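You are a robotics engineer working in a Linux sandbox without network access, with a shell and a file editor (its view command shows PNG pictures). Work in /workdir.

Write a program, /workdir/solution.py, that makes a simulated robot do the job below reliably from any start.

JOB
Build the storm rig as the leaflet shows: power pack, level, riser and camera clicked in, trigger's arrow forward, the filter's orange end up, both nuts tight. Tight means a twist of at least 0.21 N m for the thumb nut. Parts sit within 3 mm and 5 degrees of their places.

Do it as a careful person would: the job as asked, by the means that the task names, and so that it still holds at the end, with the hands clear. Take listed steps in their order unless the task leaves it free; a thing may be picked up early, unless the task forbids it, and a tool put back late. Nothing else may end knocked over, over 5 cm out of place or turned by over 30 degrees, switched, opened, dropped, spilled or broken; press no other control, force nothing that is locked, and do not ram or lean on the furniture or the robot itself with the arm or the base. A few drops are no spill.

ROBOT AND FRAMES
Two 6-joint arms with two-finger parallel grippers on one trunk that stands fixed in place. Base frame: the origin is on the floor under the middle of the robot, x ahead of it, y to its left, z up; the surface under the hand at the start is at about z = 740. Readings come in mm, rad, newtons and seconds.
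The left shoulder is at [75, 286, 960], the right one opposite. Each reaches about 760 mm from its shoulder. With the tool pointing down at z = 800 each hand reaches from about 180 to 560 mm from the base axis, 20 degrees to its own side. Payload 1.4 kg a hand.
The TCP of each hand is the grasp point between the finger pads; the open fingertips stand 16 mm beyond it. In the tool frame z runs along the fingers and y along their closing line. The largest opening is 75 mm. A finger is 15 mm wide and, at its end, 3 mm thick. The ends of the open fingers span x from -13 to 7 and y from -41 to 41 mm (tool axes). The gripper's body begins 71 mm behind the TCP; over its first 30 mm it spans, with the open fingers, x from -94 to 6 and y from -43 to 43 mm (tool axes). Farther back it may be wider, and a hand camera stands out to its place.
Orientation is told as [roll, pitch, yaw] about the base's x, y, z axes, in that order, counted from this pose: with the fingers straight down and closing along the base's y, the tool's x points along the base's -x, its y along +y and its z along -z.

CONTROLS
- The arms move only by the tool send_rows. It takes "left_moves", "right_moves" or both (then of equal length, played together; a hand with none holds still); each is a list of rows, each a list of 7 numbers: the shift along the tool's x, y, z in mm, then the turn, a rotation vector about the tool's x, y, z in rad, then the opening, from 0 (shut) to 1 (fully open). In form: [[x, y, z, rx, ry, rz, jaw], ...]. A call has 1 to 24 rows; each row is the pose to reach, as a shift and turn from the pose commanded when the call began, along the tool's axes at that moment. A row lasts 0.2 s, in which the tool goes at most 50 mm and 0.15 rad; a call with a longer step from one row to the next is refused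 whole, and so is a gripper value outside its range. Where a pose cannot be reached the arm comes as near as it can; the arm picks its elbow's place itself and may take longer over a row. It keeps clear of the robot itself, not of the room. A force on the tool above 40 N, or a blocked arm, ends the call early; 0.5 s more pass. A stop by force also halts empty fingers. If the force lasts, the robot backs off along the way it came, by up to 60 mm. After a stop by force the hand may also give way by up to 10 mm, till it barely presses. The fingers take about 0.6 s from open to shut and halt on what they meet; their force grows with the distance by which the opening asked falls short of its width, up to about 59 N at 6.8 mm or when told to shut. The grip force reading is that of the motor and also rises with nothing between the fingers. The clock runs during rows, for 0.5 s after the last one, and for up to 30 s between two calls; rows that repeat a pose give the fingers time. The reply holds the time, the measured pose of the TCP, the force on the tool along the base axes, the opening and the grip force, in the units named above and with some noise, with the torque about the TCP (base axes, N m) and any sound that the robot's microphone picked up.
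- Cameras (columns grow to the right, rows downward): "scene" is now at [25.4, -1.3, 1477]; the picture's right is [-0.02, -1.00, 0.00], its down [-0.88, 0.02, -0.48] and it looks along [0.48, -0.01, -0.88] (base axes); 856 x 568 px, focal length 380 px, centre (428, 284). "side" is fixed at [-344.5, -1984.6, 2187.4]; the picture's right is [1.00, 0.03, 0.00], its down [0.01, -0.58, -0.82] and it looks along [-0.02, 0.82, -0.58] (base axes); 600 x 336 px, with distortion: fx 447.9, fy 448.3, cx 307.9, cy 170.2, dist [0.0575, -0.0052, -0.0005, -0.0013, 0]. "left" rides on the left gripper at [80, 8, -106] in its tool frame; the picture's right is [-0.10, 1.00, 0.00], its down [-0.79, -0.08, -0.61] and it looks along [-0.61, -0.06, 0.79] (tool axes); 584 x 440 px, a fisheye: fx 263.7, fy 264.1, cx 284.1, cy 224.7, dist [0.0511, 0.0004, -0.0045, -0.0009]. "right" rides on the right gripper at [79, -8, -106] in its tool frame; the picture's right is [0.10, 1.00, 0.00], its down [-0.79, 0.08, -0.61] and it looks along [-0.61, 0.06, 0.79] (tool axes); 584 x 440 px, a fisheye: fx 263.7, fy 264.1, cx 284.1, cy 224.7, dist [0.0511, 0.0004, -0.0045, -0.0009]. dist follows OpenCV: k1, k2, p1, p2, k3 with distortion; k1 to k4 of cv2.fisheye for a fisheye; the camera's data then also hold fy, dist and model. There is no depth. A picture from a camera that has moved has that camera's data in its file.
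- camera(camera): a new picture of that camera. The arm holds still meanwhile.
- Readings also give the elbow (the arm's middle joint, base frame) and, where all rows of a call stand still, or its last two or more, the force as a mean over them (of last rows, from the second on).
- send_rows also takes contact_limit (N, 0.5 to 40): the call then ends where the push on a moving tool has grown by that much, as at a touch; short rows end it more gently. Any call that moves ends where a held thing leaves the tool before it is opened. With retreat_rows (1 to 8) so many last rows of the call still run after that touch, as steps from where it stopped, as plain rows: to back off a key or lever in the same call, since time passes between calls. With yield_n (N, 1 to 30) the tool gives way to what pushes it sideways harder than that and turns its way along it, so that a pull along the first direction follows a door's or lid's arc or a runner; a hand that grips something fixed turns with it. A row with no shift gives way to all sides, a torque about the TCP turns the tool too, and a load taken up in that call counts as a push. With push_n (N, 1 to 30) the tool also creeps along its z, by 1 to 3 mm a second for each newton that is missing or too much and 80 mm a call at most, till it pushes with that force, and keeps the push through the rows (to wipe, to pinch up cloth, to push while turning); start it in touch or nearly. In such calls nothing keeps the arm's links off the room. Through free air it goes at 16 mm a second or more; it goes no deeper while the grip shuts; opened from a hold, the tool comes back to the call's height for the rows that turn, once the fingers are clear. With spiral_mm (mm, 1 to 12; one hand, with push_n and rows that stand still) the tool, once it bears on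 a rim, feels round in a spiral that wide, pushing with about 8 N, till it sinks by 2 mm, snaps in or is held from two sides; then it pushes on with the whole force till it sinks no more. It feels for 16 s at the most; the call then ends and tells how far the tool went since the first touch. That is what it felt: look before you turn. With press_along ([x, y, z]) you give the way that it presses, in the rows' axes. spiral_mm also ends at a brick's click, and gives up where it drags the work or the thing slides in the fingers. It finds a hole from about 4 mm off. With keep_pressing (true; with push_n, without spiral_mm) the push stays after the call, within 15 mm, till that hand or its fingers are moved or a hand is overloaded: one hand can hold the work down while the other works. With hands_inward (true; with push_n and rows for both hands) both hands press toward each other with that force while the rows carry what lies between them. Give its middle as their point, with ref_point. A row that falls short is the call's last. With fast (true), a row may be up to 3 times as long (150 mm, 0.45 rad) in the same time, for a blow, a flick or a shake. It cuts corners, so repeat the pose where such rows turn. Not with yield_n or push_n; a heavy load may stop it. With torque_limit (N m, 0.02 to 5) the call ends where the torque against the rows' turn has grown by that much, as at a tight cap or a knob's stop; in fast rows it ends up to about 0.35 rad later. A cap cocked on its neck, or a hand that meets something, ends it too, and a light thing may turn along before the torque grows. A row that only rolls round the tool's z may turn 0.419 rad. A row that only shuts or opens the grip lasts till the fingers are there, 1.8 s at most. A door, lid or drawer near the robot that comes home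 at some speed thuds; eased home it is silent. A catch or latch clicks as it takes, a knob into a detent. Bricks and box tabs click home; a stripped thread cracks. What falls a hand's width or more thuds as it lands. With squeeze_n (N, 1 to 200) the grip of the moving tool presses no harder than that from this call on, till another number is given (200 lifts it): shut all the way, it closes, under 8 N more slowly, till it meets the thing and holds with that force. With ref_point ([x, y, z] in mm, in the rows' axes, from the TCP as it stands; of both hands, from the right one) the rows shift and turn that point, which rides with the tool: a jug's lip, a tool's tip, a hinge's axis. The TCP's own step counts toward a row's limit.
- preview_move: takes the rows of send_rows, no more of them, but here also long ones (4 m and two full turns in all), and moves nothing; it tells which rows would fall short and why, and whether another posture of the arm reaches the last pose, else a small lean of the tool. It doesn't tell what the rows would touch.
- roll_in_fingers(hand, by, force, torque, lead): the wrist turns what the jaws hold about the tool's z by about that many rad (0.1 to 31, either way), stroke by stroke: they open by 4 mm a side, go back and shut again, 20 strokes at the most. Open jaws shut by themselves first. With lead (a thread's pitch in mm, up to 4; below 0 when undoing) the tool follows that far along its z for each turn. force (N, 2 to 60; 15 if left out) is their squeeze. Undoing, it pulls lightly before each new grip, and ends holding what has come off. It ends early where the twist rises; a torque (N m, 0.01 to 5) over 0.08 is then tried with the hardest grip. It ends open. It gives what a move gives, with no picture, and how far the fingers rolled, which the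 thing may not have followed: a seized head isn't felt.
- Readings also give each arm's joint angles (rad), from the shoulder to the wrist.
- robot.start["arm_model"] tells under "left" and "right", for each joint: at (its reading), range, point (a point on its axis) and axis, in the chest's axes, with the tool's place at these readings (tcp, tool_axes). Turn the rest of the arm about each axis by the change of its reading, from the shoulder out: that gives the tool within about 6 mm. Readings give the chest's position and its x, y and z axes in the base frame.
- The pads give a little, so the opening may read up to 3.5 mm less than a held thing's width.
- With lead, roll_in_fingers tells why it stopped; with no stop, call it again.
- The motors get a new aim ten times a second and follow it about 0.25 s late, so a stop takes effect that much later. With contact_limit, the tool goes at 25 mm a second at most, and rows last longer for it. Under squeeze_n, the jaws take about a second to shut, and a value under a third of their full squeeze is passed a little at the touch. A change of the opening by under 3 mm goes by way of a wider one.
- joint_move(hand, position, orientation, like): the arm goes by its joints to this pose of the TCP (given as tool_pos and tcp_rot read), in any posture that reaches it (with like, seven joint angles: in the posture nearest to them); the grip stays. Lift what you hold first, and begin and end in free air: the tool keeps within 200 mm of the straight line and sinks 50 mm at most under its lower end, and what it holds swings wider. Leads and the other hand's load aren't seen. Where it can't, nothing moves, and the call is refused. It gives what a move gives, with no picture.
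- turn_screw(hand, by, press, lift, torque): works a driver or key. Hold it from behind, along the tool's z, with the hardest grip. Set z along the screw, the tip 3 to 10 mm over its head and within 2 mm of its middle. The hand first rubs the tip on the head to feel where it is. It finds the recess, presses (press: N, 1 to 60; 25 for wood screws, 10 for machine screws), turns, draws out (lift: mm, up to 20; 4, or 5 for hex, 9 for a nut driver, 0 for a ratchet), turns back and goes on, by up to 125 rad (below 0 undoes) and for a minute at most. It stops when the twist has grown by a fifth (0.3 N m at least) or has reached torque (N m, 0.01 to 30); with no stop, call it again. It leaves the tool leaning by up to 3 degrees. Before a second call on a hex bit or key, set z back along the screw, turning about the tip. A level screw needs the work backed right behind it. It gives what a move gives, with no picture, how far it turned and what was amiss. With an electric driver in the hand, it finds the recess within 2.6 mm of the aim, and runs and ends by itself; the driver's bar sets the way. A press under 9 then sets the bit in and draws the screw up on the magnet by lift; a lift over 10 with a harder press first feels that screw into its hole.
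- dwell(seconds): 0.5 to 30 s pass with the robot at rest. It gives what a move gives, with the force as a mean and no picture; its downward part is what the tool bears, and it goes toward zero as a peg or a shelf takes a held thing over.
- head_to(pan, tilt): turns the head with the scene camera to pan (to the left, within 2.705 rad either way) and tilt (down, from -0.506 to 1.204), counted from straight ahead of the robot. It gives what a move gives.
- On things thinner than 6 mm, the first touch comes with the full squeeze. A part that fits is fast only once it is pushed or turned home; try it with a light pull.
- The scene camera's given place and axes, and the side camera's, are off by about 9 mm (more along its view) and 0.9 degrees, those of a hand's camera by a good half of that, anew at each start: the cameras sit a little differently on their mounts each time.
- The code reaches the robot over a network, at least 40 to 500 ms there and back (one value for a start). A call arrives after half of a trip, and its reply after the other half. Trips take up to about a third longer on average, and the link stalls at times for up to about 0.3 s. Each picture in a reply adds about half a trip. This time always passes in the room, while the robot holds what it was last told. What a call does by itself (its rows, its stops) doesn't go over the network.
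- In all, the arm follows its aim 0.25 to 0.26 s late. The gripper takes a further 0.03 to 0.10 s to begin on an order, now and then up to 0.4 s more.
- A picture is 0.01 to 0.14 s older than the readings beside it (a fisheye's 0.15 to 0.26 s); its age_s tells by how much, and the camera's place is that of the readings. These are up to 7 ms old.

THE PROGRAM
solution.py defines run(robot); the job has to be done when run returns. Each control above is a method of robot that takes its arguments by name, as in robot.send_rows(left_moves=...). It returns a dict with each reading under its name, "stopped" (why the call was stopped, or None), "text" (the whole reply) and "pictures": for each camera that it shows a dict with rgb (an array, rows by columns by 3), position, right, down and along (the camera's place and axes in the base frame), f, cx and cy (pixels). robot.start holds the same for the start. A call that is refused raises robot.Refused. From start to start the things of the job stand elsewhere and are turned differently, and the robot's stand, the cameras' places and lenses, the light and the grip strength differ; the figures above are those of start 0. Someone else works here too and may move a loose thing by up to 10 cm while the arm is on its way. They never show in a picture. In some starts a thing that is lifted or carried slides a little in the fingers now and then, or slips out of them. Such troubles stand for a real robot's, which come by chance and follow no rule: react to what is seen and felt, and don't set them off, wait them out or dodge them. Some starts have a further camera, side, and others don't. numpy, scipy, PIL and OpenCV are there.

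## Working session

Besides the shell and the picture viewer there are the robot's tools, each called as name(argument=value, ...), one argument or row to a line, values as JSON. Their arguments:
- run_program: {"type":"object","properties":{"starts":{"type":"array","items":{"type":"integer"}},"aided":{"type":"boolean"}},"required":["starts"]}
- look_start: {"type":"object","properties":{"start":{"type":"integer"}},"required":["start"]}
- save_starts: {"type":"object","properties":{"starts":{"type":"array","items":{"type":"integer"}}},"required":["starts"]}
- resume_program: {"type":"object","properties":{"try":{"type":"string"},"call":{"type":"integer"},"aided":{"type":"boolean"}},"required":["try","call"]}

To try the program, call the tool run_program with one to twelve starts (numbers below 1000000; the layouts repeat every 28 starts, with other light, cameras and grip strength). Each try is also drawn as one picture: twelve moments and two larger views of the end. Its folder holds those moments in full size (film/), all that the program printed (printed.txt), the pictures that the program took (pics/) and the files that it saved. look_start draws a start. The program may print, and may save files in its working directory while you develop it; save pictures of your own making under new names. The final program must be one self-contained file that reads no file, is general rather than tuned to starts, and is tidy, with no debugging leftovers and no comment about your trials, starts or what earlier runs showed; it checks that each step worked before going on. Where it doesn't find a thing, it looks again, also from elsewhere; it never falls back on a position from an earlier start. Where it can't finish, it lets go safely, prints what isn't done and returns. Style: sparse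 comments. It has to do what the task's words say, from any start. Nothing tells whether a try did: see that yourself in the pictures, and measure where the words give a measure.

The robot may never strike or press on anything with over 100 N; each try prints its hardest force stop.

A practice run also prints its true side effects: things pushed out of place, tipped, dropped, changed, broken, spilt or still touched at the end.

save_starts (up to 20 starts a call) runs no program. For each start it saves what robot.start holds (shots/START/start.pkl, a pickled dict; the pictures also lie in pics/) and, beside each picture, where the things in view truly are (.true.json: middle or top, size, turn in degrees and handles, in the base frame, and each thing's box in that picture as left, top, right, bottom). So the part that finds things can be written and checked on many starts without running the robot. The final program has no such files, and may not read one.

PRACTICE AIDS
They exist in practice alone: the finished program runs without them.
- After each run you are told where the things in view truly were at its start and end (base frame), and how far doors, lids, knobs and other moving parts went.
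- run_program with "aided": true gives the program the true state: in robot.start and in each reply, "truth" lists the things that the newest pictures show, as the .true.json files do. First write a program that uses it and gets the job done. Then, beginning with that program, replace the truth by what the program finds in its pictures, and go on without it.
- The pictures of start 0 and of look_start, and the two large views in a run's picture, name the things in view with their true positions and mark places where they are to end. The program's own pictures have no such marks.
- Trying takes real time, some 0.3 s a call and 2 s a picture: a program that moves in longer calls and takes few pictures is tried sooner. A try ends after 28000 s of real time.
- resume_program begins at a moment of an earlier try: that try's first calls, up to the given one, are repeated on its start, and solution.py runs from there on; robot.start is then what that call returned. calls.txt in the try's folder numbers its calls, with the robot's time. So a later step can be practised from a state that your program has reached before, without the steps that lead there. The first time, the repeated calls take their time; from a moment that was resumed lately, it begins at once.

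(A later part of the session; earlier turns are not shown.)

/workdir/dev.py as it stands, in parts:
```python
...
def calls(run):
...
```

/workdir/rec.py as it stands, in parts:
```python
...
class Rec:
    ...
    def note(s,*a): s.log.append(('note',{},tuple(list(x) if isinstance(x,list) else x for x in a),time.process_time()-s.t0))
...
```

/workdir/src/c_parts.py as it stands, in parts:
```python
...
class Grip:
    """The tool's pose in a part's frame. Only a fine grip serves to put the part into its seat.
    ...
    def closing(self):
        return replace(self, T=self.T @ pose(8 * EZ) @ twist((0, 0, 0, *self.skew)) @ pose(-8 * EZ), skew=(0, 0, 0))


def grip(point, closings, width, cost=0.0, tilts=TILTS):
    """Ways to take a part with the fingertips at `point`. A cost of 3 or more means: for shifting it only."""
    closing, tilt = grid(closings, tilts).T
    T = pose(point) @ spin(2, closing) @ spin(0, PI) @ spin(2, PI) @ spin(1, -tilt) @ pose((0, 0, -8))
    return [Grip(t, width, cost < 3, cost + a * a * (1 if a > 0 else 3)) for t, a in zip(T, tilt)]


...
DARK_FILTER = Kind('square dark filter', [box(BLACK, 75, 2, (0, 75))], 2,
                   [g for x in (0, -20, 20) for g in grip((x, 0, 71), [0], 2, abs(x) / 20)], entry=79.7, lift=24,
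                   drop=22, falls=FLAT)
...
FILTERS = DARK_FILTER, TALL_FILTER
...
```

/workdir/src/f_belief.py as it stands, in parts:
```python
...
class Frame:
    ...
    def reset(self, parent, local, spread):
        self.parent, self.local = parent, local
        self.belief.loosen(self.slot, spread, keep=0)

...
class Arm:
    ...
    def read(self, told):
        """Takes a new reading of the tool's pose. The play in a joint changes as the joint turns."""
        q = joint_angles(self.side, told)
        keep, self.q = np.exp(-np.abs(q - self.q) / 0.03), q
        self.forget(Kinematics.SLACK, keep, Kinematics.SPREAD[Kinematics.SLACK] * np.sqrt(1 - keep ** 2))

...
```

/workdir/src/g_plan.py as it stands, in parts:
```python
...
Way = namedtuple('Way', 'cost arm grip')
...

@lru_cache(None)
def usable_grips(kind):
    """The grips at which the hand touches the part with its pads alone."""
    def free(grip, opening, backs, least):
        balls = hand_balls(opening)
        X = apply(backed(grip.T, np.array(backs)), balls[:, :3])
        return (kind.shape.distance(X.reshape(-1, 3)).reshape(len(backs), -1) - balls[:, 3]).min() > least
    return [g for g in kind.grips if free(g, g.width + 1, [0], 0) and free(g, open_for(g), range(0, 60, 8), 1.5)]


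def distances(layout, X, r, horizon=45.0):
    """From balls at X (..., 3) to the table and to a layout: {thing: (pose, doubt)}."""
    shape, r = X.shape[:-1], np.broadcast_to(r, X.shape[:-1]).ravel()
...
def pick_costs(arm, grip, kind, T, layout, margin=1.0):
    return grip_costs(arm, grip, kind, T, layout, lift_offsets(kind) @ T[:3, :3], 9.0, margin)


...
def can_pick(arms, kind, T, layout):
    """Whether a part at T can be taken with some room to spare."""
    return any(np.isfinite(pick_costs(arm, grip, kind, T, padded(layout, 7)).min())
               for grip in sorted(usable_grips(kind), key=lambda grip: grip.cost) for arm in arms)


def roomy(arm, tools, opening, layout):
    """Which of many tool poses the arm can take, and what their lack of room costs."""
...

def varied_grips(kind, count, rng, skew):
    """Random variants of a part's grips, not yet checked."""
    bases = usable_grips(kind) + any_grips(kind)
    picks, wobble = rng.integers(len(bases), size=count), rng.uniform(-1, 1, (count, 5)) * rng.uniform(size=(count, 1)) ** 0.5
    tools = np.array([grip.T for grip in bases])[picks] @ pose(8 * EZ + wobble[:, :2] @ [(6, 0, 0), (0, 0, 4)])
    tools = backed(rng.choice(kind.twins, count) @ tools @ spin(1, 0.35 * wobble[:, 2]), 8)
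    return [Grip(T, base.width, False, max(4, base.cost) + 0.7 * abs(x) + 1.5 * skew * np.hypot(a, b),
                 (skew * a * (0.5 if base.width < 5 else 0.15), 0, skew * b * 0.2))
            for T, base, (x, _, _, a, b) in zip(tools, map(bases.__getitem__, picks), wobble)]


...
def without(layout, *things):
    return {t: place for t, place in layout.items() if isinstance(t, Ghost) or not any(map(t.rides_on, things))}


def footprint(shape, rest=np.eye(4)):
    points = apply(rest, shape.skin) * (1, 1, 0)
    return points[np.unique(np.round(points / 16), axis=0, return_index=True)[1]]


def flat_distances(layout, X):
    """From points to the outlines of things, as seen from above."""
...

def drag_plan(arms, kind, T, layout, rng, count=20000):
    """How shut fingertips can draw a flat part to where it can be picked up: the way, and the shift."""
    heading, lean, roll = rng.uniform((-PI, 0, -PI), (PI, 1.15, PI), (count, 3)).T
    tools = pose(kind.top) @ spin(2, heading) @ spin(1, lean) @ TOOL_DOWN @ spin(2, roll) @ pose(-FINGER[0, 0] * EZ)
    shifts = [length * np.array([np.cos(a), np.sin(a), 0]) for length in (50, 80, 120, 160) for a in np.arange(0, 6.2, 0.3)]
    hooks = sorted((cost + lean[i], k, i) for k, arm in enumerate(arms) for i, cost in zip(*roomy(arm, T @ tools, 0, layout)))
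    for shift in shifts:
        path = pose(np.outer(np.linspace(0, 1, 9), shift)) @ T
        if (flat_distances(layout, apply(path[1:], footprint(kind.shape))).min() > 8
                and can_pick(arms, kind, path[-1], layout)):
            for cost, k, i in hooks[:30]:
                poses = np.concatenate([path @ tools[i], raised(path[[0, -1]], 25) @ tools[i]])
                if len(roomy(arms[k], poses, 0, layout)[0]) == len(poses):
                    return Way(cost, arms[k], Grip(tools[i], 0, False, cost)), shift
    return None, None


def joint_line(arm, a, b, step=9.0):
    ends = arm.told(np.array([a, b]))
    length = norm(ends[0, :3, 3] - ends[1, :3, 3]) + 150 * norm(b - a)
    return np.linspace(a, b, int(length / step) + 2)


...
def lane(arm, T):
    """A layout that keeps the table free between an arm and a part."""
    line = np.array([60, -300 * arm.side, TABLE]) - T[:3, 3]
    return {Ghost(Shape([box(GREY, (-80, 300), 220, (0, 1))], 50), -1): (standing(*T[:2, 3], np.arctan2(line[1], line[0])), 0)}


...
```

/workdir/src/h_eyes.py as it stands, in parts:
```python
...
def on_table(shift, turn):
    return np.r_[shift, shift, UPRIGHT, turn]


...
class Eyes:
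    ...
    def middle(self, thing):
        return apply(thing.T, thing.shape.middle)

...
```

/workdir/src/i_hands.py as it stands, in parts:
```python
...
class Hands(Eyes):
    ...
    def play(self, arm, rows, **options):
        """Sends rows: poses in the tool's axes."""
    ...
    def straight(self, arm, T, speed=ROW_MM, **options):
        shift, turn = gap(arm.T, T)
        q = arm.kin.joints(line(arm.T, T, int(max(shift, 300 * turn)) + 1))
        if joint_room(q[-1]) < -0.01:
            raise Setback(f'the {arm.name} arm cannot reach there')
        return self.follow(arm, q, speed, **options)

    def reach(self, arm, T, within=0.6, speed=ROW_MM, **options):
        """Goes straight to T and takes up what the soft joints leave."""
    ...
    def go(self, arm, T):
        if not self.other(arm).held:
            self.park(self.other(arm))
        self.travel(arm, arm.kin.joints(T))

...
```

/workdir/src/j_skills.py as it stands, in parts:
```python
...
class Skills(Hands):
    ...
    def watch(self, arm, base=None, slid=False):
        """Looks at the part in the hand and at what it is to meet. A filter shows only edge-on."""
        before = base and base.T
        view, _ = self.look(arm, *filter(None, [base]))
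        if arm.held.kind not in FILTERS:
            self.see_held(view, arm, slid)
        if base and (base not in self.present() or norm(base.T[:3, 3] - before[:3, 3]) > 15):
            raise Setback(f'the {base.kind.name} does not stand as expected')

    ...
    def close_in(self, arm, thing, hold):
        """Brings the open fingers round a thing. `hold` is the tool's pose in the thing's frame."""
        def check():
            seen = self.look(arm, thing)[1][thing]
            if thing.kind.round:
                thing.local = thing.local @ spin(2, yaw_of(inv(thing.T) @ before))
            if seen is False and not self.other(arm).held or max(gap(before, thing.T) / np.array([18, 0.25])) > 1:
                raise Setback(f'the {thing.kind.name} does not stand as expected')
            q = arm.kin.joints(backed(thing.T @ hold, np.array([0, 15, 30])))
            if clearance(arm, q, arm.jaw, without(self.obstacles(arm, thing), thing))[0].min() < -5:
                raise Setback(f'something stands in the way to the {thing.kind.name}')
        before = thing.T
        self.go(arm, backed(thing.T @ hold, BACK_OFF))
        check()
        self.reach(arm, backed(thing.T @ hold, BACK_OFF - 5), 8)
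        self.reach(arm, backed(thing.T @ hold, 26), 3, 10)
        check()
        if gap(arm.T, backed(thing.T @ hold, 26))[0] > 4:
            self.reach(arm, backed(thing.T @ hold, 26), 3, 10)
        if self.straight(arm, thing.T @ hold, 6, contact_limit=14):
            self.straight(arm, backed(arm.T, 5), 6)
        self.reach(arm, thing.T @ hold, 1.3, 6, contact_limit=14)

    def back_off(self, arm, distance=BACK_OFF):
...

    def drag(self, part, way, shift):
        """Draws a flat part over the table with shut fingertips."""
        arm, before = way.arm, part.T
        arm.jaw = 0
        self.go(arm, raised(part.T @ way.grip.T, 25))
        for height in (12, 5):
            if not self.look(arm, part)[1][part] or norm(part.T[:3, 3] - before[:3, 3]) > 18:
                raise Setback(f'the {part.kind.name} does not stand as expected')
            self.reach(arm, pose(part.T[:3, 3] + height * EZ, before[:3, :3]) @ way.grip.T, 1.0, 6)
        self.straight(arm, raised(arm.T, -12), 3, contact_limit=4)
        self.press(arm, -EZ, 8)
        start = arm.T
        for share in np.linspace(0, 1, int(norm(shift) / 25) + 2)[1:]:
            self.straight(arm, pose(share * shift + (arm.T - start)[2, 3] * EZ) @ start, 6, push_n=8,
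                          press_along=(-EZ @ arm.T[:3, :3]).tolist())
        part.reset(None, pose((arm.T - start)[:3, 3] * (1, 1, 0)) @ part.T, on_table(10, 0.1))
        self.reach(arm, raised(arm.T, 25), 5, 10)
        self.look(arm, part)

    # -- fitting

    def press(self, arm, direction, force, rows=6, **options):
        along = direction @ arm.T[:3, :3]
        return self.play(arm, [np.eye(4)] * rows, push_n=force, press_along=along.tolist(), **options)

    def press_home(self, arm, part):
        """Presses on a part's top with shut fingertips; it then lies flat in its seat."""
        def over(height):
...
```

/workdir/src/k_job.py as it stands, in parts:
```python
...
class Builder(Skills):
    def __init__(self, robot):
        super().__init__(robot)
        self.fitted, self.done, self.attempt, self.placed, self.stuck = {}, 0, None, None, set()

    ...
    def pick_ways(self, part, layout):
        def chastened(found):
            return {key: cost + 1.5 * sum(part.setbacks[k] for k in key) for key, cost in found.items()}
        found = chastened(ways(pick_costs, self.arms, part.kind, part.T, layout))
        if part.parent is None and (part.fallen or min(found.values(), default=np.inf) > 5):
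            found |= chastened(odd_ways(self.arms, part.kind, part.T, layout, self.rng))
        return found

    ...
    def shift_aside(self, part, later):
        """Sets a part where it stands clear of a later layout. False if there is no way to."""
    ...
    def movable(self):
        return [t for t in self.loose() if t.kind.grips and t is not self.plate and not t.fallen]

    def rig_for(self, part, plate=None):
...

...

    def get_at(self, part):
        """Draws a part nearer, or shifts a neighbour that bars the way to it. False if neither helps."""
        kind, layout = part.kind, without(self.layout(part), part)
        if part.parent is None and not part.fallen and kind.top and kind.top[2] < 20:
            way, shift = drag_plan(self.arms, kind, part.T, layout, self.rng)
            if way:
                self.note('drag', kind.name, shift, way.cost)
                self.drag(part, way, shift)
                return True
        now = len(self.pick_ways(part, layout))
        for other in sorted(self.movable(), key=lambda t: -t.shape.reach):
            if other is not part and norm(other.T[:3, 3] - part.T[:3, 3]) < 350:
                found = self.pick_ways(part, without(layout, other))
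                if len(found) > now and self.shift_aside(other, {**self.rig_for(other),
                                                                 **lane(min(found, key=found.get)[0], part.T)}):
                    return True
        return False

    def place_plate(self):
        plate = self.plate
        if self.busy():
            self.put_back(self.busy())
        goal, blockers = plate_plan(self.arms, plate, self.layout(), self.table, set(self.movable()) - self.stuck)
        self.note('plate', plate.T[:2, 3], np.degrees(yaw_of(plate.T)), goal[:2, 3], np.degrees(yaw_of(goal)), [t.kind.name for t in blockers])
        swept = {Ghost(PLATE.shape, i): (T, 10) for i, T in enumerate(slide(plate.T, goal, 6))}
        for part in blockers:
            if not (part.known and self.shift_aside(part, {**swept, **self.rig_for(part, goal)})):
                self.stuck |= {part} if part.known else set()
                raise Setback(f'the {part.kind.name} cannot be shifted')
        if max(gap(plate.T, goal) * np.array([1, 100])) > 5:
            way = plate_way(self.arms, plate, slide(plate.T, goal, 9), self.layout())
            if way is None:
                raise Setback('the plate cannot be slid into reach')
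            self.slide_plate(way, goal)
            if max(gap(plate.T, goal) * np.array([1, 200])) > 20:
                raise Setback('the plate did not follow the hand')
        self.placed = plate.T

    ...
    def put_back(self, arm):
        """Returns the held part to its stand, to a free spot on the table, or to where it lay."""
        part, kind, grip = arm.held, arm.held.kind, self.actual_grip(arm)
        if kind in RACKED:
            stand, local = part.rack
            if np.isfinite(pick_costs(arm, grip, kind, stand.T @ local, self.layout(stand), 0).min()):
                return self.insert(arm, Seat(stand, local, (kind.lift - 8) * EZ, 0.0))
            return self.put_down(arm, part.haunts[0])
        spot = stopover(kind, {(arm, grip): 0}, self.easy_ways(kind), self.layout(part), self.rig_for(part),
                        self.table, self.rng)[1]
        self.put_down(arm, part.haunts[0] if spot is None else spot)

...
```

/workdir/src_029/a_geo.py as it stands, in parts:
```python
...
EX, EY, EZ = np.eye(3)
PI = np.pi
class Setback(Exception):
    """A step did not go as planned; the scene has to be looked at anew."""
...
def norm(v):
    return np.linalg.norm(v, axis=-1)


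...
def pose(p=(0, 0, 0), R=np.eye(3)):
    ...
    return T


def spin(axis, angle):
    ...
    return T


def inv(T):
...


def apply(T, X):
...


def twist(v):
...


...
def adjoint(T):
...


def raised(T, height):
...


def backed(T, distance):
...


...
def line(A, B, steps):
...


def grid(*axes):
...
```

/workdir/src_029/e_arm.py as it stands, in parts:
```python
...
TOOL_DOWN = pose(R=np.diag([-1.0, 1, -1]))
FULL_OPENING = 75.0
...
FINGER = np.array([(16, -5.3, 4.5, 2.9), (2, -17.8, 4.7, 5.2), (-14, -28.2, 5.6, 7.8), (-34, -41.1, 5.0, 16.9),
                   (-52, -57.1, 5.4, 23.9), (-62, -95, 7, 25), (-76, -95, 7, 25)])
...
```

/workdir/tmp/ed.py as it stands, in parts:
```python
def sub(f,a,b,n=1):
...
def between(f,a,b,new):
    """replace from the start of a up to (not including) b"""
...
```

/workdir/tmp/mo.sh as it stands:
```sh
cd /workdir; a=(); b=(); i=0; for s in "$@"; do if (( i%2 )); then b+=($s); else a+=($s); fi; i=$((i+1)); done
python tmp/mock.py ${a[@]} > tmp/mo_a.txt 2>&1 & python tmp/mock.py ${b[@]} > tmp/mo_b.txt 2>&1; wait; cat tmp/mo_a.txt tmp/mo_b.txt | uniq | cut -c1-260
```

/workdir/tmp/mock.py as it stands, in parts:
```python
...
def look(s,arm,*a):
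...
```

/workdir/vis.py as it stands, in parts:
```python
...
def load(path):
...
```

```bash
cd /workdir && (bash tmp/mo.sh $(seq 0 27) > tmp/mo_all.txt 2>&1 &) ; python - <<'E'
import pickle,glob,numpy as np
np.set_printoptions(precision=1,suppress=True,linewidth=200)
for s in range(12):
    L=pickle.load(open(f'runs/032_start{s}/calls.pkl','rb')); out=''
    for name,kw,r,t in L:
        if name!='note': continue
        if r[0]=='TRIAL': out=f's{s} {r[1][:4]} m{r[3]} f{r[5]} q{r[7]}'; c0=None
        if r[0] in('down','pushed','rolled','shut'):
            tr=r[1]; P=np.array(r[2]).reshape(2,3)
            if tr:
                c=np.array(tr[0][0]); u=P[1,:2]-P[0,:2]; u/=np.linalg.norm(u)
                if c0 is None: c0=c
                out+=f' | {r[0][0]} A{P[0,2]-740:.1f} B{P[1,2]-740:.1f} off{(c[:2]-P[:,:2].mean(0))@u:.1f} mv{(c-c0)[:2]@u:.1f} z{c[2]-740:.1f}'
            else: out+=f' | {r[0][0]} A{P[0,2]-740:.1f} B{P[1,2]-740:.1f}'
        if r[0]=='RESULT': print(out,'=>',r[1])
E
```

```text
s0 tall m0 f6 q200 | d A6.1 B11.4 off1.1 mv0.0 z1.0 | p A1.8 B7.4 off-6.5 mv0.0 z1.0 | r A1.4 B0.3 off-6.7 mv0.0 z1.0 | s A1.5 B1.5 off-21.1 mv-9.8 z1.0 => 0.0
s0 tall m1 f6 q15 | d A0.7 B9.6 off1.0 mv0.0 z1.0 | p A0.1 B7.5 off-2.1 mv0.0 z1.0 | r A3.3 B1.2 off-2.3 mv2.2 z1.0 | s A1.4 B1.2 off-15.8 mv-4.0 z1.0 => 0.0
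s0 tall m2 f12 q200 | d A4.4 B9.8 off0.6 mv0.0 z1.0 | p A6.9 B12.6 off-8.3 mv0.0 z1.0 | r A0.3 B-1.0 off-8.7 mv0.0 z1.0 | s A0.5 B0.4 off-18.4 mv-6.3 z1.0 => 0.0
s1 squa m2 f6 q200 | d A6.9 B12.8 off6.0 mv0.0 z1.0 | p A8.2 B14.3 off-0.8 mv0.0 z1.0 | r A2.2 B1.5 off-2.9 mv0.0 z1.0 | s A2.1 B2.2 off-14.8 mv-9.0 z1.0 => 0.0
s1 squa m3 f6 q15 | d A2.1 B7.5 off-5.3 mv0.0 z1.0 | p A1.0 B5.2 off-8.5 mv0.0 z1.0 | r A4.8 B1.3 off-9.5 mv1.0 z1.0 | s A2.4 B2.0 off-24.2 mv-4.1 z1.0 => 0.0
s1 squa m0 f12 q200 | d A2.7 B8.5 off-6.2 mv0.0 z1.0 | p A1.3 B5.7 off-9.3 mv0.0 z1.0 | r A2.2 B0.4 off-10.4 mv0.0 z1.0 | s A0.8 B0.7 off-20.3 mv-3.0 z1.0 => 0.0
s1 squa m1 f12 q15 | d A2.2 B11.2 off-5.0 mv0.0 z1.0 | p A1.2 B9.6 off-8.3 mv0.0 z1.0 | r A2.6 B0.5 off-9.6 mv-0.1 z1.0 | s A1.2 B0.6 off-19.4 mv-2.1 z1.0 => 0.0
s2 tall m2 f6 q200 | d A1.1 B6.2 off0.5 mv0.0 z1.0 | p A3.9 B9.3 off-8.6 mv0.0 z1.0 | r A1.6 B-0.1 off-7.7 mv0.7 z1.0 | s A1.5 B1.7 off-28.3 mv-12.7 z1.0 => 0.0
s3 tall m0 f6 q200 | d A0.7 B6.1 off12.0 mv0.0 z1.0 | p A0.2 B4.1 off9.0 mv0.0 z1.0 | r A2.9 B1.3 off9.0 mv2.2 z1.0 | s A1.6 B1.4 off-10.5 mv-11.7 z1.0 => 0.0
s3 tall m1 f6 q15 | d A0.8 B10.2 off13.3 mv0.0 z1.0 | p A0.9 B9.4 off10.0 mv2.2 z1.0 | r A0.9 B-0.3 off9.5 mv3.6 z2.0 | s A0.9 B-0.4 off10.1 mv4.5 z2.0 => 74.1
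s4 tall m0 f6 q200 | d A0.6 B6.0 off14.3 mv0.0 z1.0 | p A0.4 B4.0 off12.3 mv0.0 z1.0 | r A2.2 B0.3 off10.4 mv2.0 z2.0 | s A1.8 B0.5 off10.6 mv4.9 z2.0 => 73.7
s5 tall m1 f6 q200 | d A7.2 B16.4 off-1.7 mv0.0 z1.0 | p A3.6 B12.8 off-9.0 mv0.8 z1.0 | r A2.6 B0.7 off-10.0 mv0.0 z1.0 | s A2.5 B1.9 off-22.2 mv-8.0 z1.0 => 0.0
s5 tall m2 f6 q15 | d A1.5 B7.2 off-2.3 mv0.0 z1.0 | p A4.2 B9.9 off-8.4 mv0.8 z1.0 | r A1.8 B0.4 off-8.1 mv0.8 z1.0 | s A2.2 B1.9 off-17.0 mv-4.4 z1.0 => 0.0
s5 tall m3 f12 q200 | d A1.2 B6.8 off-1.8 mv0.0 z1.0 | p A0.2 B4.2 off-4.7 mv0.0 z1.0 | r A2.9 B0.4 off-6.2 mv1.4 z1.0 | s A1.0 B0.7 off-16.6 mv-0.3 z1.0 => 0.0
s5 tall m0 f12 q15 | d A4.8 B9.8 off-1.4 mv0.0 z1.0 | p A0.1 B5.6 off-5.8 mv2.2 z1.0 | r A-0.4 B-1.2 off-6.4 mv2.2 z1.0 | s A-0.4 B-1.0 off-6.6 mv2.2 z1.0 => 74.2
s6 squa m2 f6 q200 | d A1.2 B6.7 off3.6 mv0.0 z1.0 | p A2.2 B7.5 off-0.7 mv2.9 z1.0 | r A0.6 B0.0 off-0.8 mv4.1 z5.0 | s A0.7 B0.1 off-0.3 mv5.1 z5.0 => 73.3
s6 squa m3 f6 q15 | d A1.4 B6.6 off4.3 mv0.0 z1.0 | p A0.9 B5.2 off-0.5 mv0.0 z1.0 | r A2.1 B0.2 off-0.0 mv5.6 z2.0 | s A1.9 B0.4 off-0.6 mv7.8 z2.0 => 74.1
s7 squa m3 f6 q200 | d A5.9 B11.2 off3.0 mv0.0 z1.0 | p A1.5 B6.8 off-0.7 mv3.6 z1.0 | r A2.4 B0.8 off-1.4 mv4.4 z2.0 | s A2.6 B1.0 off-0.7 mv6.6 z2.0 => 73.7
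s8 squa m2 f6 q200 | d A1.7 B7.1 off-8.5 mv0.0 z1.0 | p A1.9 B7.3 off-12.0 mv4.1 z1.0 | r A1.2 B0.3 off-12.3 mv4.1 z4.0 | s A1.1 B0.2 off-11.8 mv5.1 z4.0 => 73.7
s8 squa m3 f6 q15 | d A1.3 B6.8 off-7.7 mv0.0 z1.0 | p A1.0 B5.6 off-9.8 mv0.0 z1.0 | r A4.6 B1.6 off-10.0 mv1.0 z1.0 | s A2.3 B2.0 off-24.7 mv-4.3 z1.0 => 0.0
s8 squa m0 f12 q200 | d A2.8 B8.7 off-8.9 mv0.0 z1.0 | p A0.8 B4.9 off-11.4 mv0.0 z1.0 | r A2.4 B0.4 off-11.7 mv1.0 z1.0 | s A0.9 B0.4 off-22.2 mv-2.4 z1.0 => 0.0
s8 squa m1 f12 q15 | d A1.4 B10.5 off-9.2 mv0.0 z1.0 | p A0.8 B8.4 off-11.4 mv0.0 z1.0 | r A2.8 B0.3 off-11.2 mv1.0 z1.0 | s A1.0 B0.5 off-23.0 mv-2.2 z1.0 => 0.0
s9 tall m2 f6 q200 | d A1.4 B6.5 off5.1 mv0.0 z1.0 | p A2.1 B7.3 off0.1 mv2.1 z1.0 | r A1.5 B0.2 off0.8 mv3.1 z2.0 | s A1.2 B0.0 off1.1 mv4.1 z2.0 => 73.7
s9 tall m3 f6 q15 | d A1.2 B7.4 off3.7 mv0.0 z1.0 | p A0.9 B5.2 off2.0 mv0.0 z1.0 | r A2.9 B1.8 off1.5 mv6.0 z1.0 | s A2.1 B2.0 off-5.3 mv5.0 z1.0 => 0.0
s9 tall m0 f12 q200 | d A1.0 B6.8 off4.3 mv0.0 z1.0 | p A0.4 B4.9 off1.4 mv0.0 z1.0 | r A2.6 B0.8 off1.4 mv0.9 z1.0 | s A1.4 B1.2 off-9.1 mv-2.2 z1.0 => 0.0
s9 tall m1 f12 q15 | d A3.6 B12.5 off5.3 mv0.0 z1.0 | p A0.9 B10.2 off1.1 mv4.1 z1.0 | r A0.7 B-0.7 off0.6 mv4.1 z2.0 | s A0.7 B-0.6 off0.1 mv4.1 z2.0 => 74.3
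s10 squa m2 f6 q200 | d A1.1 B6.7 off-0.8 mv0.0 z1.0 | p A1.9 B7.7 off-1.9 mv7.0 z1.0 | r A2.1 B1.5 off-2.7 mv7.0 z1.0 | s A2.3 B1.9 off-9.2 mv3.0 z1.0 => 0.0
s10 squa m3 f6 q15 | d A0.5 B6.1 off5.8 mv0.0 z1.0 | p A0.4 B4.3 off3.1 mv0.0 z1.0 | r A4.6 B1.7 off2.6 mv3.1 z1.0 | s A2.4 B2.4 off-17.4 mv-5.9 z1.0 => 0.0
s10 squa m0 f12 q200 | d A4.1 B10.0 off-3.4 mv0.0 z1.0 | p A2.9 B7.5 off-5.3 mv0.1 z1.0 | r A2.5 B0.1 off-5.4 mv0.1 z1.0 | s A2.1 B1.9 off-19.3 mv-5.9 z1.0 => 0.0
s10 squa m1 f12 q15 | d A1.4 B11.0 off0.5 mv0.0 z1.0 | p A0.8 B8.5 off-0.7 mv0.0 z1.0 | r A3.8 B0.8 off-0.9 mv1.1 z1.0 | s A1.7 B1.5 off-12.9 mv-0.9 z1.0 => 0.0
```

```bash
cd /workdir && cat tmp/ed.py; cat rec.py; sed -n 1,80p tmp/mock.py; cat tmp/mo_all.txt
```

```text
def sub(f,a,b,n=1):
    f=[x for x in __import__('glob').glob('/workdir/src/'+f+'*')][0] if len(f)==1 else f
    s=open(f).read(); assert s.count(a)>=1,(f,a); open(f,'w').write(s.replace(a,b) if n==0 else s.replace(a,b,n))
def between(f,a,b,new):
    """replace from the start of a up to (not including) b"""
    f=[x for x in __import__('glob').glob('/workdir/src/'+f+'*')][0] if len(f)==1 else f
    s=open(f).read(); i=s.index(a); j=s.index(b,i+len(a)) if b else len(s); open(f,'w').write(s[:i]+new+s[j:])


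import sys, pickle, time, traceback, base64, zlib, io
np.set_printoptions(precision=1,suppress=True,linewidth=200)
class Rec:
    def __init__(s,robot): s.r=robot; s.start=robot.start; s.Refused=robot.Refused; s.log=[('start',{},s.strip(robot.start),0)]; s.t0=time.process_time(); s.last=robot.start; s.n=0
    def strip(s,r): return {**r,'pictures':{k:{a:b for a,b in p.items() if a!='rgb'} for k,p in r.get('pictures',{}).items()}}
    def __getattr__(s,name):
        def f(**kw):
            try: r=getattr(s.r,name)(**kw)
            except s.Refused as e: s.log.append((name,kw,{'refused':str(e)},time.process_time()-s.t0)); raise
            s.n+=1; s.log.append((name,kw,s.strip(r),time.process_time()-s.t0)); s.last={**s.last,**r}; return r
        return f
    def note(s,*a): s.log.append(('note',{},tuple(list(x) if isinstance(x,list) else x for x in a),time.process_time()-s.t0))
_run=run
def run(robot):
    R=Rec(robot); globals()['print']=lambda *a:R.note('PRINT',*a)
    try: main(R)
    except Exception: R.note('CRASH',traceback.format_exc()[-900:] if not isinstance(sys.exc_info()[1],Setback) else sys.exc_info()[1].args)
    finally:
        del globals()['print']; pickle.dump(R.log,open('calls.pkl','wb'))
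        print('cpu %.0f calls %d'%(time.process_time()-R.t0,R.n),[str(l[2])[:200] for l in R.log if l[0]=='note' and l[2][0] not in('mark','state')][-1:])
KINDS={k.name:k for k in (PLATE,LEVEL,PACK,WEIGHT,RISER,CAMERA,TRIGGER,HOLDER,DARK_FILTER,TALL_FILTER,POST,ROOF,NUT)}
ALLK={**KINDS,**{k.name:k for k in (FILTER_STAND,POST_STAND,LEAFLET)}}
class _P(pickle.Pickler):
    def persistent_id(s,o):
        if isinstance(o,Kind): return 'K'+o.name
        if isinstance(o,Shape): return 'S'+[n for n,k in ALLK.items() if k.shape is o][0]
        if type(o).__name__ in('Rec','Still','Mock'): return 'R'
        if isinstance(o,type) and o.__name__ in ('Seat','Builder','Belief','Arm','Frame','Thing','Kinematics','Grip','Way'): return 'C'+o.__name__
def freeze(E):
    f=io.BytesIO(); _P(f).dump(E); return zlib.compress(f.getvalue())
def thaw(b,R=None):
    u=pickle.Unpickler.__new__(_U); u.__init__(io.BytesIO(zlib.decompress(b))); u.R=R; E=u.load()
    if isinstance(E,Builder) and getattr(E,'placed',None) is None: E.placed=E.plate.T
    return E
class _U(pickle.Unpickler):
    def persistent_load(s,p): return s.R if p=='R' else ALLK[p[1:]] if p[0]=='K' else ALLK[p[1:]].shape if p[0]=='S' else globals()[p[1:]]
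Arm.aim=np.eye(4); Thing.fallen=False; Thing.misses=0; Thing.haunts=[]; Arm.failures=0; Arm.sure=True
def _short(t): return t.kind.name.split()[-1][:4] if isinstance(t,Thing) else 'F'
if not hasattr(Eyes,'note'):
    Eyes.note=lambda s,*a: s.robot.note(*a) if hasattr(s.robot,'note') else None
    _fit0,_track0,_look0,_find0,_pic0=Eyes.fit,Eyes.track,Eyes.look,Eyes.find,Eyes.picture
    TR=[]
    def _fit(s,m,M,S,turns=None):
        f=_fit0(s,m,M,S,turns); sh=untwist(inv(M)@f.M); s.lastfit=f'{f.merit:.2f}/{sh@np.linalg.solve(S,sh):.0f}'; return f
    def _track(s,v,t,*a,**k):
        s.lastfit=''; x=_track0(s,v,t,*a,**k)
        if s.lastfit: TR.append({True:'',False:'!',None:'?'}[x]+_short(t)+s.lastfit)
        return x
    def _find(s,v,t,*a,**k):
        T=t.T; was=t.known; x=_find0(s,v,t,*a,**k)
        if x and was: TR.append(f'FOUND {_short(t)} {norm(T[:3,3]-t.T[:3,3]):.0f}mm {np.degrees(gap(T,t.T)[1]):.0f}deg')
        elif not was: TR.append(('+' if x else '-')+_short(t))
        return x
    def _pic(s,arm=None):
        if isinstance(s.robot,Rec): s.note('state',freeze(s))
        return _pic0(s,arm)
    def _wrap(f,tag):
        def g(s,*a,**k):
            TR.clear(); x=f(s,*a,**k); s.note(tag,' '.join(TR)); return x
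        return g
    Eyes.fit,Eyes.track,Eyes.find,Eyes.picture=_fit,_track,_find,_pic
    Eyes.look,Eyes.survey=_wrap(Eyes.look,'look'),_wrap(Eyes.survey,'survey')
    _do0=Builder.do_step
    def _do(s,step):
        if isinstance(s.robot,Rec): s.note('mark',step,s.robot.n,freeze(s))
        return _do0(s,step)
    Builder.do_step=_do
    Skills.see_held=_wrap(Skills.see_held,'held')
def from_truth(E,truth,sd=6):
    T={}
    for t in truth: T.setdefault(t['name'],[]).append(t)
    for th in E.things:
        k=th.kind
        if k in IN_STANDS:
            ms=[t for kk,_ in IN_STANDS[k] for t in T.get(kk.name,[])]
            if ms: th.reset(None,standing(*np.mean([m['centre'][:2] for m in ms],0),-PI/2),on_table(sd,.05)); th.known=True
        elif th.parent is None and T.get(k.name):
            t=T[k.name].pop(); th.reset(None,standing(*t['centre'][:2],np.radians(t['yaw']))@pose(-k.shape.middle*(1,1,0)),on_table(sd,.05)); th.known=True
"""no-vision mock: python tmp/mock.py layouts..."""
exec(open('dev.py').read())
import re
class Mock:
    class Refused(Exception): pass
    def __init__(s,st): s.start=st; s.r={k:v for k,v in st.items() if k!='pictures'}; s.n=0; s.rows=0; s.log=[]; s.pics=0
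    def note(s,*a):
        if a[0] not in('state','mark','look','survey'): s.log.append(a)
    def send_rows(s,**kw):
        s.n+=1; h='left' if 'left_moves' in kw else 'right'; rows=np.array(kw[h+'_moves']); arm=s.E.arms[h=='right']; s.rows+=len(rows)
        P=twist(np.vstack([np.zeros(6),rows[:,:6]])); a,b=gap(P[:-1],P[1:])
        if a.max()>50 or b.max()>.15 or len(rows)>24: raise s.Refused(f'step {a.max()} {b.max()} {len(rows)}')
        T=arm.told(arm.q)@P[-1]
        if 'contact_limit' in kw and arm.held and kw['contact_limit']<10: T=raised(T,2 if kw['contact_limit']==6 else 5) if arm.held.kind is not TRIGGER else T
        s.r[h+'_tool_pos']=T[:3,3]; s.r[h+'_tcp_rot']=Rotation.from_matrix((T@TOOL_DOWN)[:3,:3]).as_euler('xyz')
        w=rows[-1,6]*75; s.r[h+'_grip_width']=w if w>0 or not arm.grip else arm.grip.width-.5
        return {**s.r,'stopped':None,'text':'',**({'heard':'snap'} if 'push_n' in kw else {})}
    def roll_in_fingers(s,**kw): return {**s.r,'stopped':'twist','text':''}
def world(s):
    f=f'tmp/world{s}.pkl'; st=pickle.load(open(f'shots/{s}/start.pkl','rb')); R=Mock(st)
    if not os.path.exists(f):
        E=Builder(R); from_truth(E,truth_of(s),.5); v=E.view(st['pictures']['scene'])
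        for t in E.loose(): E.track(v,t)
        E.outline_table(v); E.find(v,E.things[2],.3); E.outline_table(v); from_truth(E,truth_of(s),.5); E.belief.P*=0.02
        open(f,'wb').write(freeze(E))
    E=R.E=thaw(open(f,'rb').read(),R)
    E.stuck=set()
    for a in E.arms: a.nudge(Kinematics.MEAN-a.kin.values)
    for t in E.things: t.examined=True; t.setbacks=Counter(); t.rack=(t.parent,t.local); t.haunts=[]
    return E,R
class Seen(dict):
    def __missing__(s,k): return True
def look(s,arm,*a):
    s.robot.pics+=1
    for t in dict.fromkeys([*s.loose(),*a]):
        if norm(s.middle(t)-arm.camera.T[:3,3])<330+2*t.shape.reach: s.belief.measure(s.belief.relation(t,arm.camera),np.zeros(6),[.8,.8,.8,.01,.01,.01])
    return None,Seen()
def why(E,step):
    K=STEPS[step][0]; base,at,*_=E.seat_of(step)
    for part in E.present():
        if part.kind is K and part not in E.fitted.values():
            for tag,T,lay,offs,play in (('pick',part.T,without(E.layout(part),part),lift_offsets(K),9),('seat',base.T@at,without(E.layout(base),part),seat_offsets(K),4)):
                ok=0; best=-9; blk={}
                for arm in E.arms:
                    for g in usable_grips(K):
                        if np.isfinite(grip_costs(arm,g,K,T,lay,offs,play).min()): ok+=1; continue
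                        rm=joint_room(arm.kin.joints(T@pose(offs)@(K.twins@g.T)[:,None])).min(1).max(); best=max(best,rm)
                        if np.isfinite(grip_costs(arm,g,K,T,{},offs,play).min()):
                            b=tuple(sorted({short(t) for t in lay if not np.isfinite(grip_costs(arm,g,K,T,{t:lay[t]},offs,play).min())})); blk[b]=blk.get(b,0)+1
                if not ok: E.note('PRINT',f'  {tag} at {T[:2,3].round()} yaw {np.degrees(yaw_of(T)):.0f} dist {min(norm(T[:2,3]-(60,y)) for y in (-300,300)):.0f} room {best:.2f} {blk}')
def screw(s,nut,seat):
    y=max((s.stroke_range(arm,nut,usable_grips(NUT)[0]) for arm in s.arms),key=len); s.note('span',np.ptp(y) if len(y) else 0); nut.local=seat.at
Skills.screw=screw; Eyes.see_fingers=lambda *a:None; Skills.see_held=lambda *a:True; Eyes.look=look; Eyes.survey=lambda s:None; Builder.search=lambda s:None
for s in map(int,sys.argv[1:]):
    E,R=world(s); t0=time.time(); out=[]; pr=print; print=lambda *a:R.note('PRINT',*a)
    miss=[short(t) for t in E.things if not t.known]
    try:
        E.attempt=None; E.swing_clear(); E.persist(E.place_plate)
        for step in range(len(STEPS)):
            if STEPS[step][0] is NUT and sum(t.kind is NUT and t.known and t not in E.fitted.values() for t in E.things)==0: continue
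            E.persist(E.do_step,step,tries=4)
    except Setback as e:
        open(f'tmp/fail{s}.pkl','wb').write(freeze(E))
        why(E,len(E.fitted))
    print=pr
    for l in R.log:
        if l[0]=='plate': out.append(f'({l[1][0]:.0f},{l[1][1]:.0f},{l[2]:.0f})->({l[3][0]:.0f},{l[3][1]:.0f},{l[4]:.0f})'+''.join('~'+n.split()[-1][:4] for n in l[5]))
        if l[0]=='step': out.append(l[2].split()[-1][:3]+f':{l[3][0]}{l[4]:.0f}'+(f'[{l[5]:.0f}]' if l[5]>6 else '')+'>'*l[6])
        if l[0] in('aside','drag'): out.append({'aside':'~','drag':'DRAG'}[l[0]]+l[1].split()[-1][:4]+'X'*(l[2] is None))
        if l[0]=='pass': out.append(f'PASS{l[2][0]}{l[4]:.0f}')
        if l[0]=='span': out.append(f'<{l[1]:.1f}>')
        if l[0]=='PRINT': out.append('\n    !!'+l[1])
    print(s,miss or '',' '.join(out),f'| {R.n}c {R.rows}r {R.pics}p {time.time()-t0:.0f}s',flush=True)
```

```bash
cd /workdir && python - <<'E'
exec(open('tmp/ed.py').read())
sub('g','''def varied_grips(''','''@lru_cache(None)
def flush_grips(kind):
    """Grips from edge to edge for a filter that lies flat. It is as wide as the jaws open, so they end just above it."""
    grips = []
    for turn, tilt, quarter in grid([PI / 2, -PI / 2], [-0.25, 0, 0.3, 0.55], [0, 1][:1 + (kind is DARK_FILTER)]):
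        height = 3 + 8 * (np.cos(tilt) + abs(np.sin(tilt)))
        T = backed(pose(kind.shape.middle) @ spin(0, PI / 2) @ spin(2, turn), height) @ spin(1, -tilt)
        grips.append(Grip(backed(T, 8), FULL_OPENING, False, 4 + 12 * tilt ** 2, tuple(quarter * PI / 2 * T[1, :3])))
    return grips


def varied_grips(''')
between('g','def drag_plan(','def joint_line','''def drag_plan(arms, part, layout, table, rng, count=20000):
    """How shut fingertips can draw a part to where it can be picked up: the way, and the shift."""
    def handy(T):
        if not part.fallen:
            return can_pick(arms, kind, T, layout)
        x, y, _ = apply(T, kind.shape.middle)
        return rooms[-1] > 35 and 250 < np.hypot(x - 60, abs(y) - 300) < 440

    kind, T, outline = part.kind, part.T, footprint(part.shape, part.T)
    X = apply(T, kind.shape.skin)
    top = X[(X[:, 2] - 0.08 * norm(X - X.mean(0))).argmax()] if part.fallen else apply(T, kind.top)
    heading, lean, roll = rng.uniform((-PI, 0, -PI), (PI, 1.15, PI), (count, 3)).T
    tools = inv(T) @ backed(pose(top) @ spin(2, heading) @ spin(1, lean) @ TOOL_DOWN @ spin(2, roll), FINGER[0, 0])
    hooks = sorted((cost + lean[i], k, i) for k, arm in enumerate(arms) for i, cost in zip(*roomy(arm, T @ tools, 0, layout)))
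    for length, bearing in grid([50, 80, 120, 160, 220], np.arange(0, 6.2, 0.3)):
        shifts = np.outer(np.arange(0, length + 1, 10), [np.cos(bearing), np.sin(bearing), 0])
        path, swept = pose(shifts) @ T, outline + shifts[:, None]
        rooms = flat_distances(layout, swept).min(1)
        inside = np.minimum(swept[-1, :, :2] - np.maximum(table[0], (195, -1000)), table[1] - swept[-1, :, :2]).min()
        if inside > 5 and (rooms >= np.minimum(8, rooms[0] + 0.15 * norm(shifts))).all() and handy(path[-1]):
            for cost, k, i in hooks[:30]:
                poses = np.concatenate([path, raised(path[[0, -1]], 25)]) @ tools[i]
                if len(roomy(arms[k], poses, 0, layout)[0]) == len(poses):
                    return Way(cost, arms[k], Grip(tools[i], 0, False, cost)), shifts[-1]
    return None, None


''')
sub('j','''        if self.straight(arm, thing.T @ hold, 6, contact_limit=14):
            self.straight(arm, backed(arm.T, 5), 6)
        self.reach(arm, thing.T @ hold, 1.3, 6, contact_limit=14)
''','''        if arm.grip.width == FULL_OPENING:
            return self.straddle(arm, thing, thing.T @ hold)
        if self.straight(arm, thing.T @ hold, 6, contact_limit=14):
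            self.straight(arm, backed(arm.T, 5), 6)
        self.reach(arm, thing.T @ hold, 1.3, 6, contact_limit=14)

    def straddle(self, arm, part, T, roll=0.08):
        """One fingertip pushes a flat filter along; the other is then rolled down past its far edge."""
        def rolled(angles):
            return tip @ twist(np.multiply.outer(angles, np.r_[0, 0, 0, np.cross(EY, down)])) @ inv(tip)
        tip, down = pose((0, FULL_OPENING / 2, FINGER[0, 0])), -EZ @ T[:3, :3]
        self.reach(arm, raised(T @ pose(5 * EY) @ rolled(roll), 3), 1.2, 4)
        self.straight(arm, raised(arm.T, -10), 2, contact_limit=3)
        self.press(arm, -EZ, 2, 4)
        self.note('down', apply(arm.T, [[0, 37.5, 16], [0, -37.5, 16]]))
        along = -T[:3, 1] @ arm.T[:3, :3]
        self.play(arm, line(np.eye(4), pose(20 * along), 12), push_n=2, press_along=down.tolist())
        self.note('pushed', apply(arm.T, [[0, 37.5, 16], [0, -37.5, 16]]))
        share = np.linspace(0.1, 1, 10)
        self.play(arm, pose(np.outer(share, 3 * along)) @ rolled(-roll * share), push_n=10, press_along=down.tolist())
        self.note('rolled', apply(arm.T, [[0, 37.5, 16], [0, -37.5, 16]]))
        part.local = pose(T[:3, 1] * ((arm.T - T)[:3, 3] @ T[:3, 1])) @ part.local
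''')
between('j','    def drag(','    # -- fitting','''    def drag(self, part, way, shift):
        """Draws a part over the table with shut fingertips."""
        arm, before = way.arm, part.T
        arm.jaw = 0
        self.go(arm, raised(part.T @ way.grip.T, 25))
        for height in (12, 5):
            if self.look(arm, part)[1][part] is False or norm(self.middle(part) - apply(before, part.shape.middle)) > 18:
                raise Setback(f'the {part.kind.name} does not stand as expected')
            moved = self.middle(part) - apply(before, part.shape.middle)
            self.reach(arm, pose(moved + height * EZ) @ before @ way.grip.T, 1.0, 6)
        self.straight(arm, raised(arm.T, -12), 3, contact_limit=4)
        self.press(arm, -EZ, 8)
        start = arm.T
        for share in np.linspace(0, 1, int(norm(shift) / 25) + 2)[1:]:
            self.straight(arm, pose(share * shift + (arm.T - start)[2, 3] * EZ) @ start, 6, push_n=8,
                          press_along=(-EZ @ arm.T[:3, :3]).tolist())
        part.reset(None, pose((arm.T - start)[:3, 3] * (1, 1, 0)) @ part.T, adjoint(inv(pose(R=part.T[:3, :3]))) * on_table(10, 0.2))
        self.reach(arm, raised(arm.T, 25), 5, 10)
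        if not self.look(arm, part)[1][part] and part.fallen:
            raise Setback(f'the {part.kind.name} has not moved as expected')

''')
sub('j',"if arm.held.kind not in FILTERS:","if not (arm.held.kind in FILTERS and arm.grip.width < 5):")
sub('j','"""Looks at the part in the hand and at what it is to meet. A filter shows only edge-on."""','"""Looks at the part in the hand and at what it is to meet. A pinched filter shows only edge-on."""')
sub('k','''        if part.parent is None and (part.fallen or min(''','''        if part.kind in FILTERS and abs(part.T[2, 1]) > 0.99:
            costs = {(arm, grip): pick_costs(arm, grip.closing(), part.kind, part.T, layout).min()
                     for arm in self.arms for grip in flush_grips(part.kind)}
            found |= chastened({key: cost for key, cost in costs.items() if np.isfinite(cost)})
        if part.parent is None and (part.fallen or min(''')
between('k','    def get_at(','    def place_plate','''    def get_at(self, part):
        """Draws a part nearer, or shifts a neighbour that bars the way to it. False if neither helps."""
        kind, layout = part.kind, without(self.layout(part), part)
        if part.parent is None and (part.fallen or kind.top and kind.top[2] < 20) and self.tries[part] < 5:
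            way, shift = drag_plan(self.arms, part, layout, self.table, self.rng)
            if way:
                self.note('drag', kind.name, shift, way.cost)
                self.attempt = part, way
                self.tries[part] += 1
                self.drag(part, way, shift)
                return True
        now = min(self.pick_ways(part, layout).values(), default=np.inf)
        for other in sorted(self.movable(), key=lambda t: -t.shape.reach):
            if other is not part and norm(other.T[:3, 3] - part.T[:3, 3]) < 350 and self.tries[part, other] < 2:
                found = self.pick_ways(part, without(layout, other))
                if min(found.values(), default=np.inf) < now - 0.7:
                    self.tries[part, other] += 1
                    if self.shift_aside(other, {**self.rig_for(other), **lane(min(found, key=found.get)[0], part.T)}):
                        return True
        return False

''')
sub('k',"self.fitted, self.done, self.attempt, self.placed, self.stuck = {}, 0, None, None, set()","self.fitted, self.done, self.attempt, self.placed = {}, 0, None, None\n        self.stuck, self.tries = set(), Counter()")
sub('k',"            if np.isfinite(pick_costs(arm, grip, kind, stand.T @ local, self.layout(stand), 0).min()):","            if grip.fine and np.isfinite(pick_costs(arm, grip, kind, stand.T @ local, self.layout(stand), 0).min()):")
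sub('rec.py',"    return E\nclass _U","    if isinstance(E,Builder) and not hasattr(E,'tries'): E.tries=Counter()\n    return E\nclass _U")
E
cat tmp/mo_a.txt tmp/mo_b.txt | cut -c1-250
```

```text
0  (381,-42,-95)->(340,-20,-60)~nut ~nut lev:r0 pac:r40[15]> pac:r0 wei:r30 wei:l44 ris:r10 cam:r0 tri:r12> tri:r10 hol:r0 fil:r2 fil:r10 pos:l30 pos:l20 roo:l20 nut:l0> nut:r0 
    !!Setback: there is no free way for the right arm. nut:l0> nut:r0 <4.2> nut:l0 <4.2> | 272c 2387r 128p 33s
2  (451,-119,-92)->(403,-140,-75) ~nut lev:r0 pac:l50[8]> pac:r0 wei:l20 DRAGweig wei:l44 ris:r0 cam:r20 tri:r20 hol:r0 fil:r2 fil:r10 pos:l60[7] pos:l20 roo:l38 nut:r0 <4.2> nut:r0 <4.2> | 248c 2153r 119p 29s
4  (421,-38,-91)->(380,-20,-91) ~nut lev:l10 pac:r30 wei:l30 wei:l30 ris:r0> ris:r0 cam:r0 tri:r10 hol:r10 fil:r10 fil:r20 pos:l30 pos:l20 roo:l20 nut:l0> nut:r0 <4.2> nut:r30[8]> nut:l0 <4.2> | 272c 2471r 124p 37s
6  (518,-23,-115)->(363,80,-105)~nut ~nut lev:r0 pac:r44 wei:l38 wei:l48[12]> wei:r0 ris:r10 cam:r10> cam:r10 tri:r12 hol:r20> hol:r20 fil:r20 fil:r20 pos:l20 pos:l30 roo:l20 nut:r0 <4.2> nut:l0 <4.2> | 274c 2432r 124p 39s
1  (353,-58,-91)->(320,-80,-75) lev:l20 pac:r10 wei:l0 wei:l30 ris:r0 cam:r0 tri:r38> tri:r10 hol:r12 fil:r2 fil:r10 pos:l30 pos:l10 roo:l0> roo:l20 nut:r0 <4.2> 
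    !!Setback: there is no way to bring a thumb nut to its place. nut:r12[25]> PASSl25 nut:l42[12]> nut:l0 <4.2> | 273c 2469r 127p 32s
3  (440,-218,-84)->(383,0,-75)~roof ~roof lev:r0 pac:r20[9]> pac:r10 wei:l20 DRAGweig wei:l50[23]> wei:l48 ris:r0 cam:r10 tri:r32[11]> tri:r20 hol:r10 fil:r10 fil:r20 pos:l30 pos:l30 roo:l20 nut:r0 <4.2> nut:r44[9]> nut:l0 <4.2> | 294c 2586r 131p 44s
5  (454,-249,-95)->(380,-160,-95)~pack ~pack ~nut lev:r0 pac:r0 wei:l30 wei:r38 ris:r0 cam:r0 tri:r10 hol:r10 fil:r10 fil:r20 pos:r44 pos:l30 roo:r20 nut:r0 <4.2> nut:r0 <4.3> | 248c 2237r 116p 31s
```

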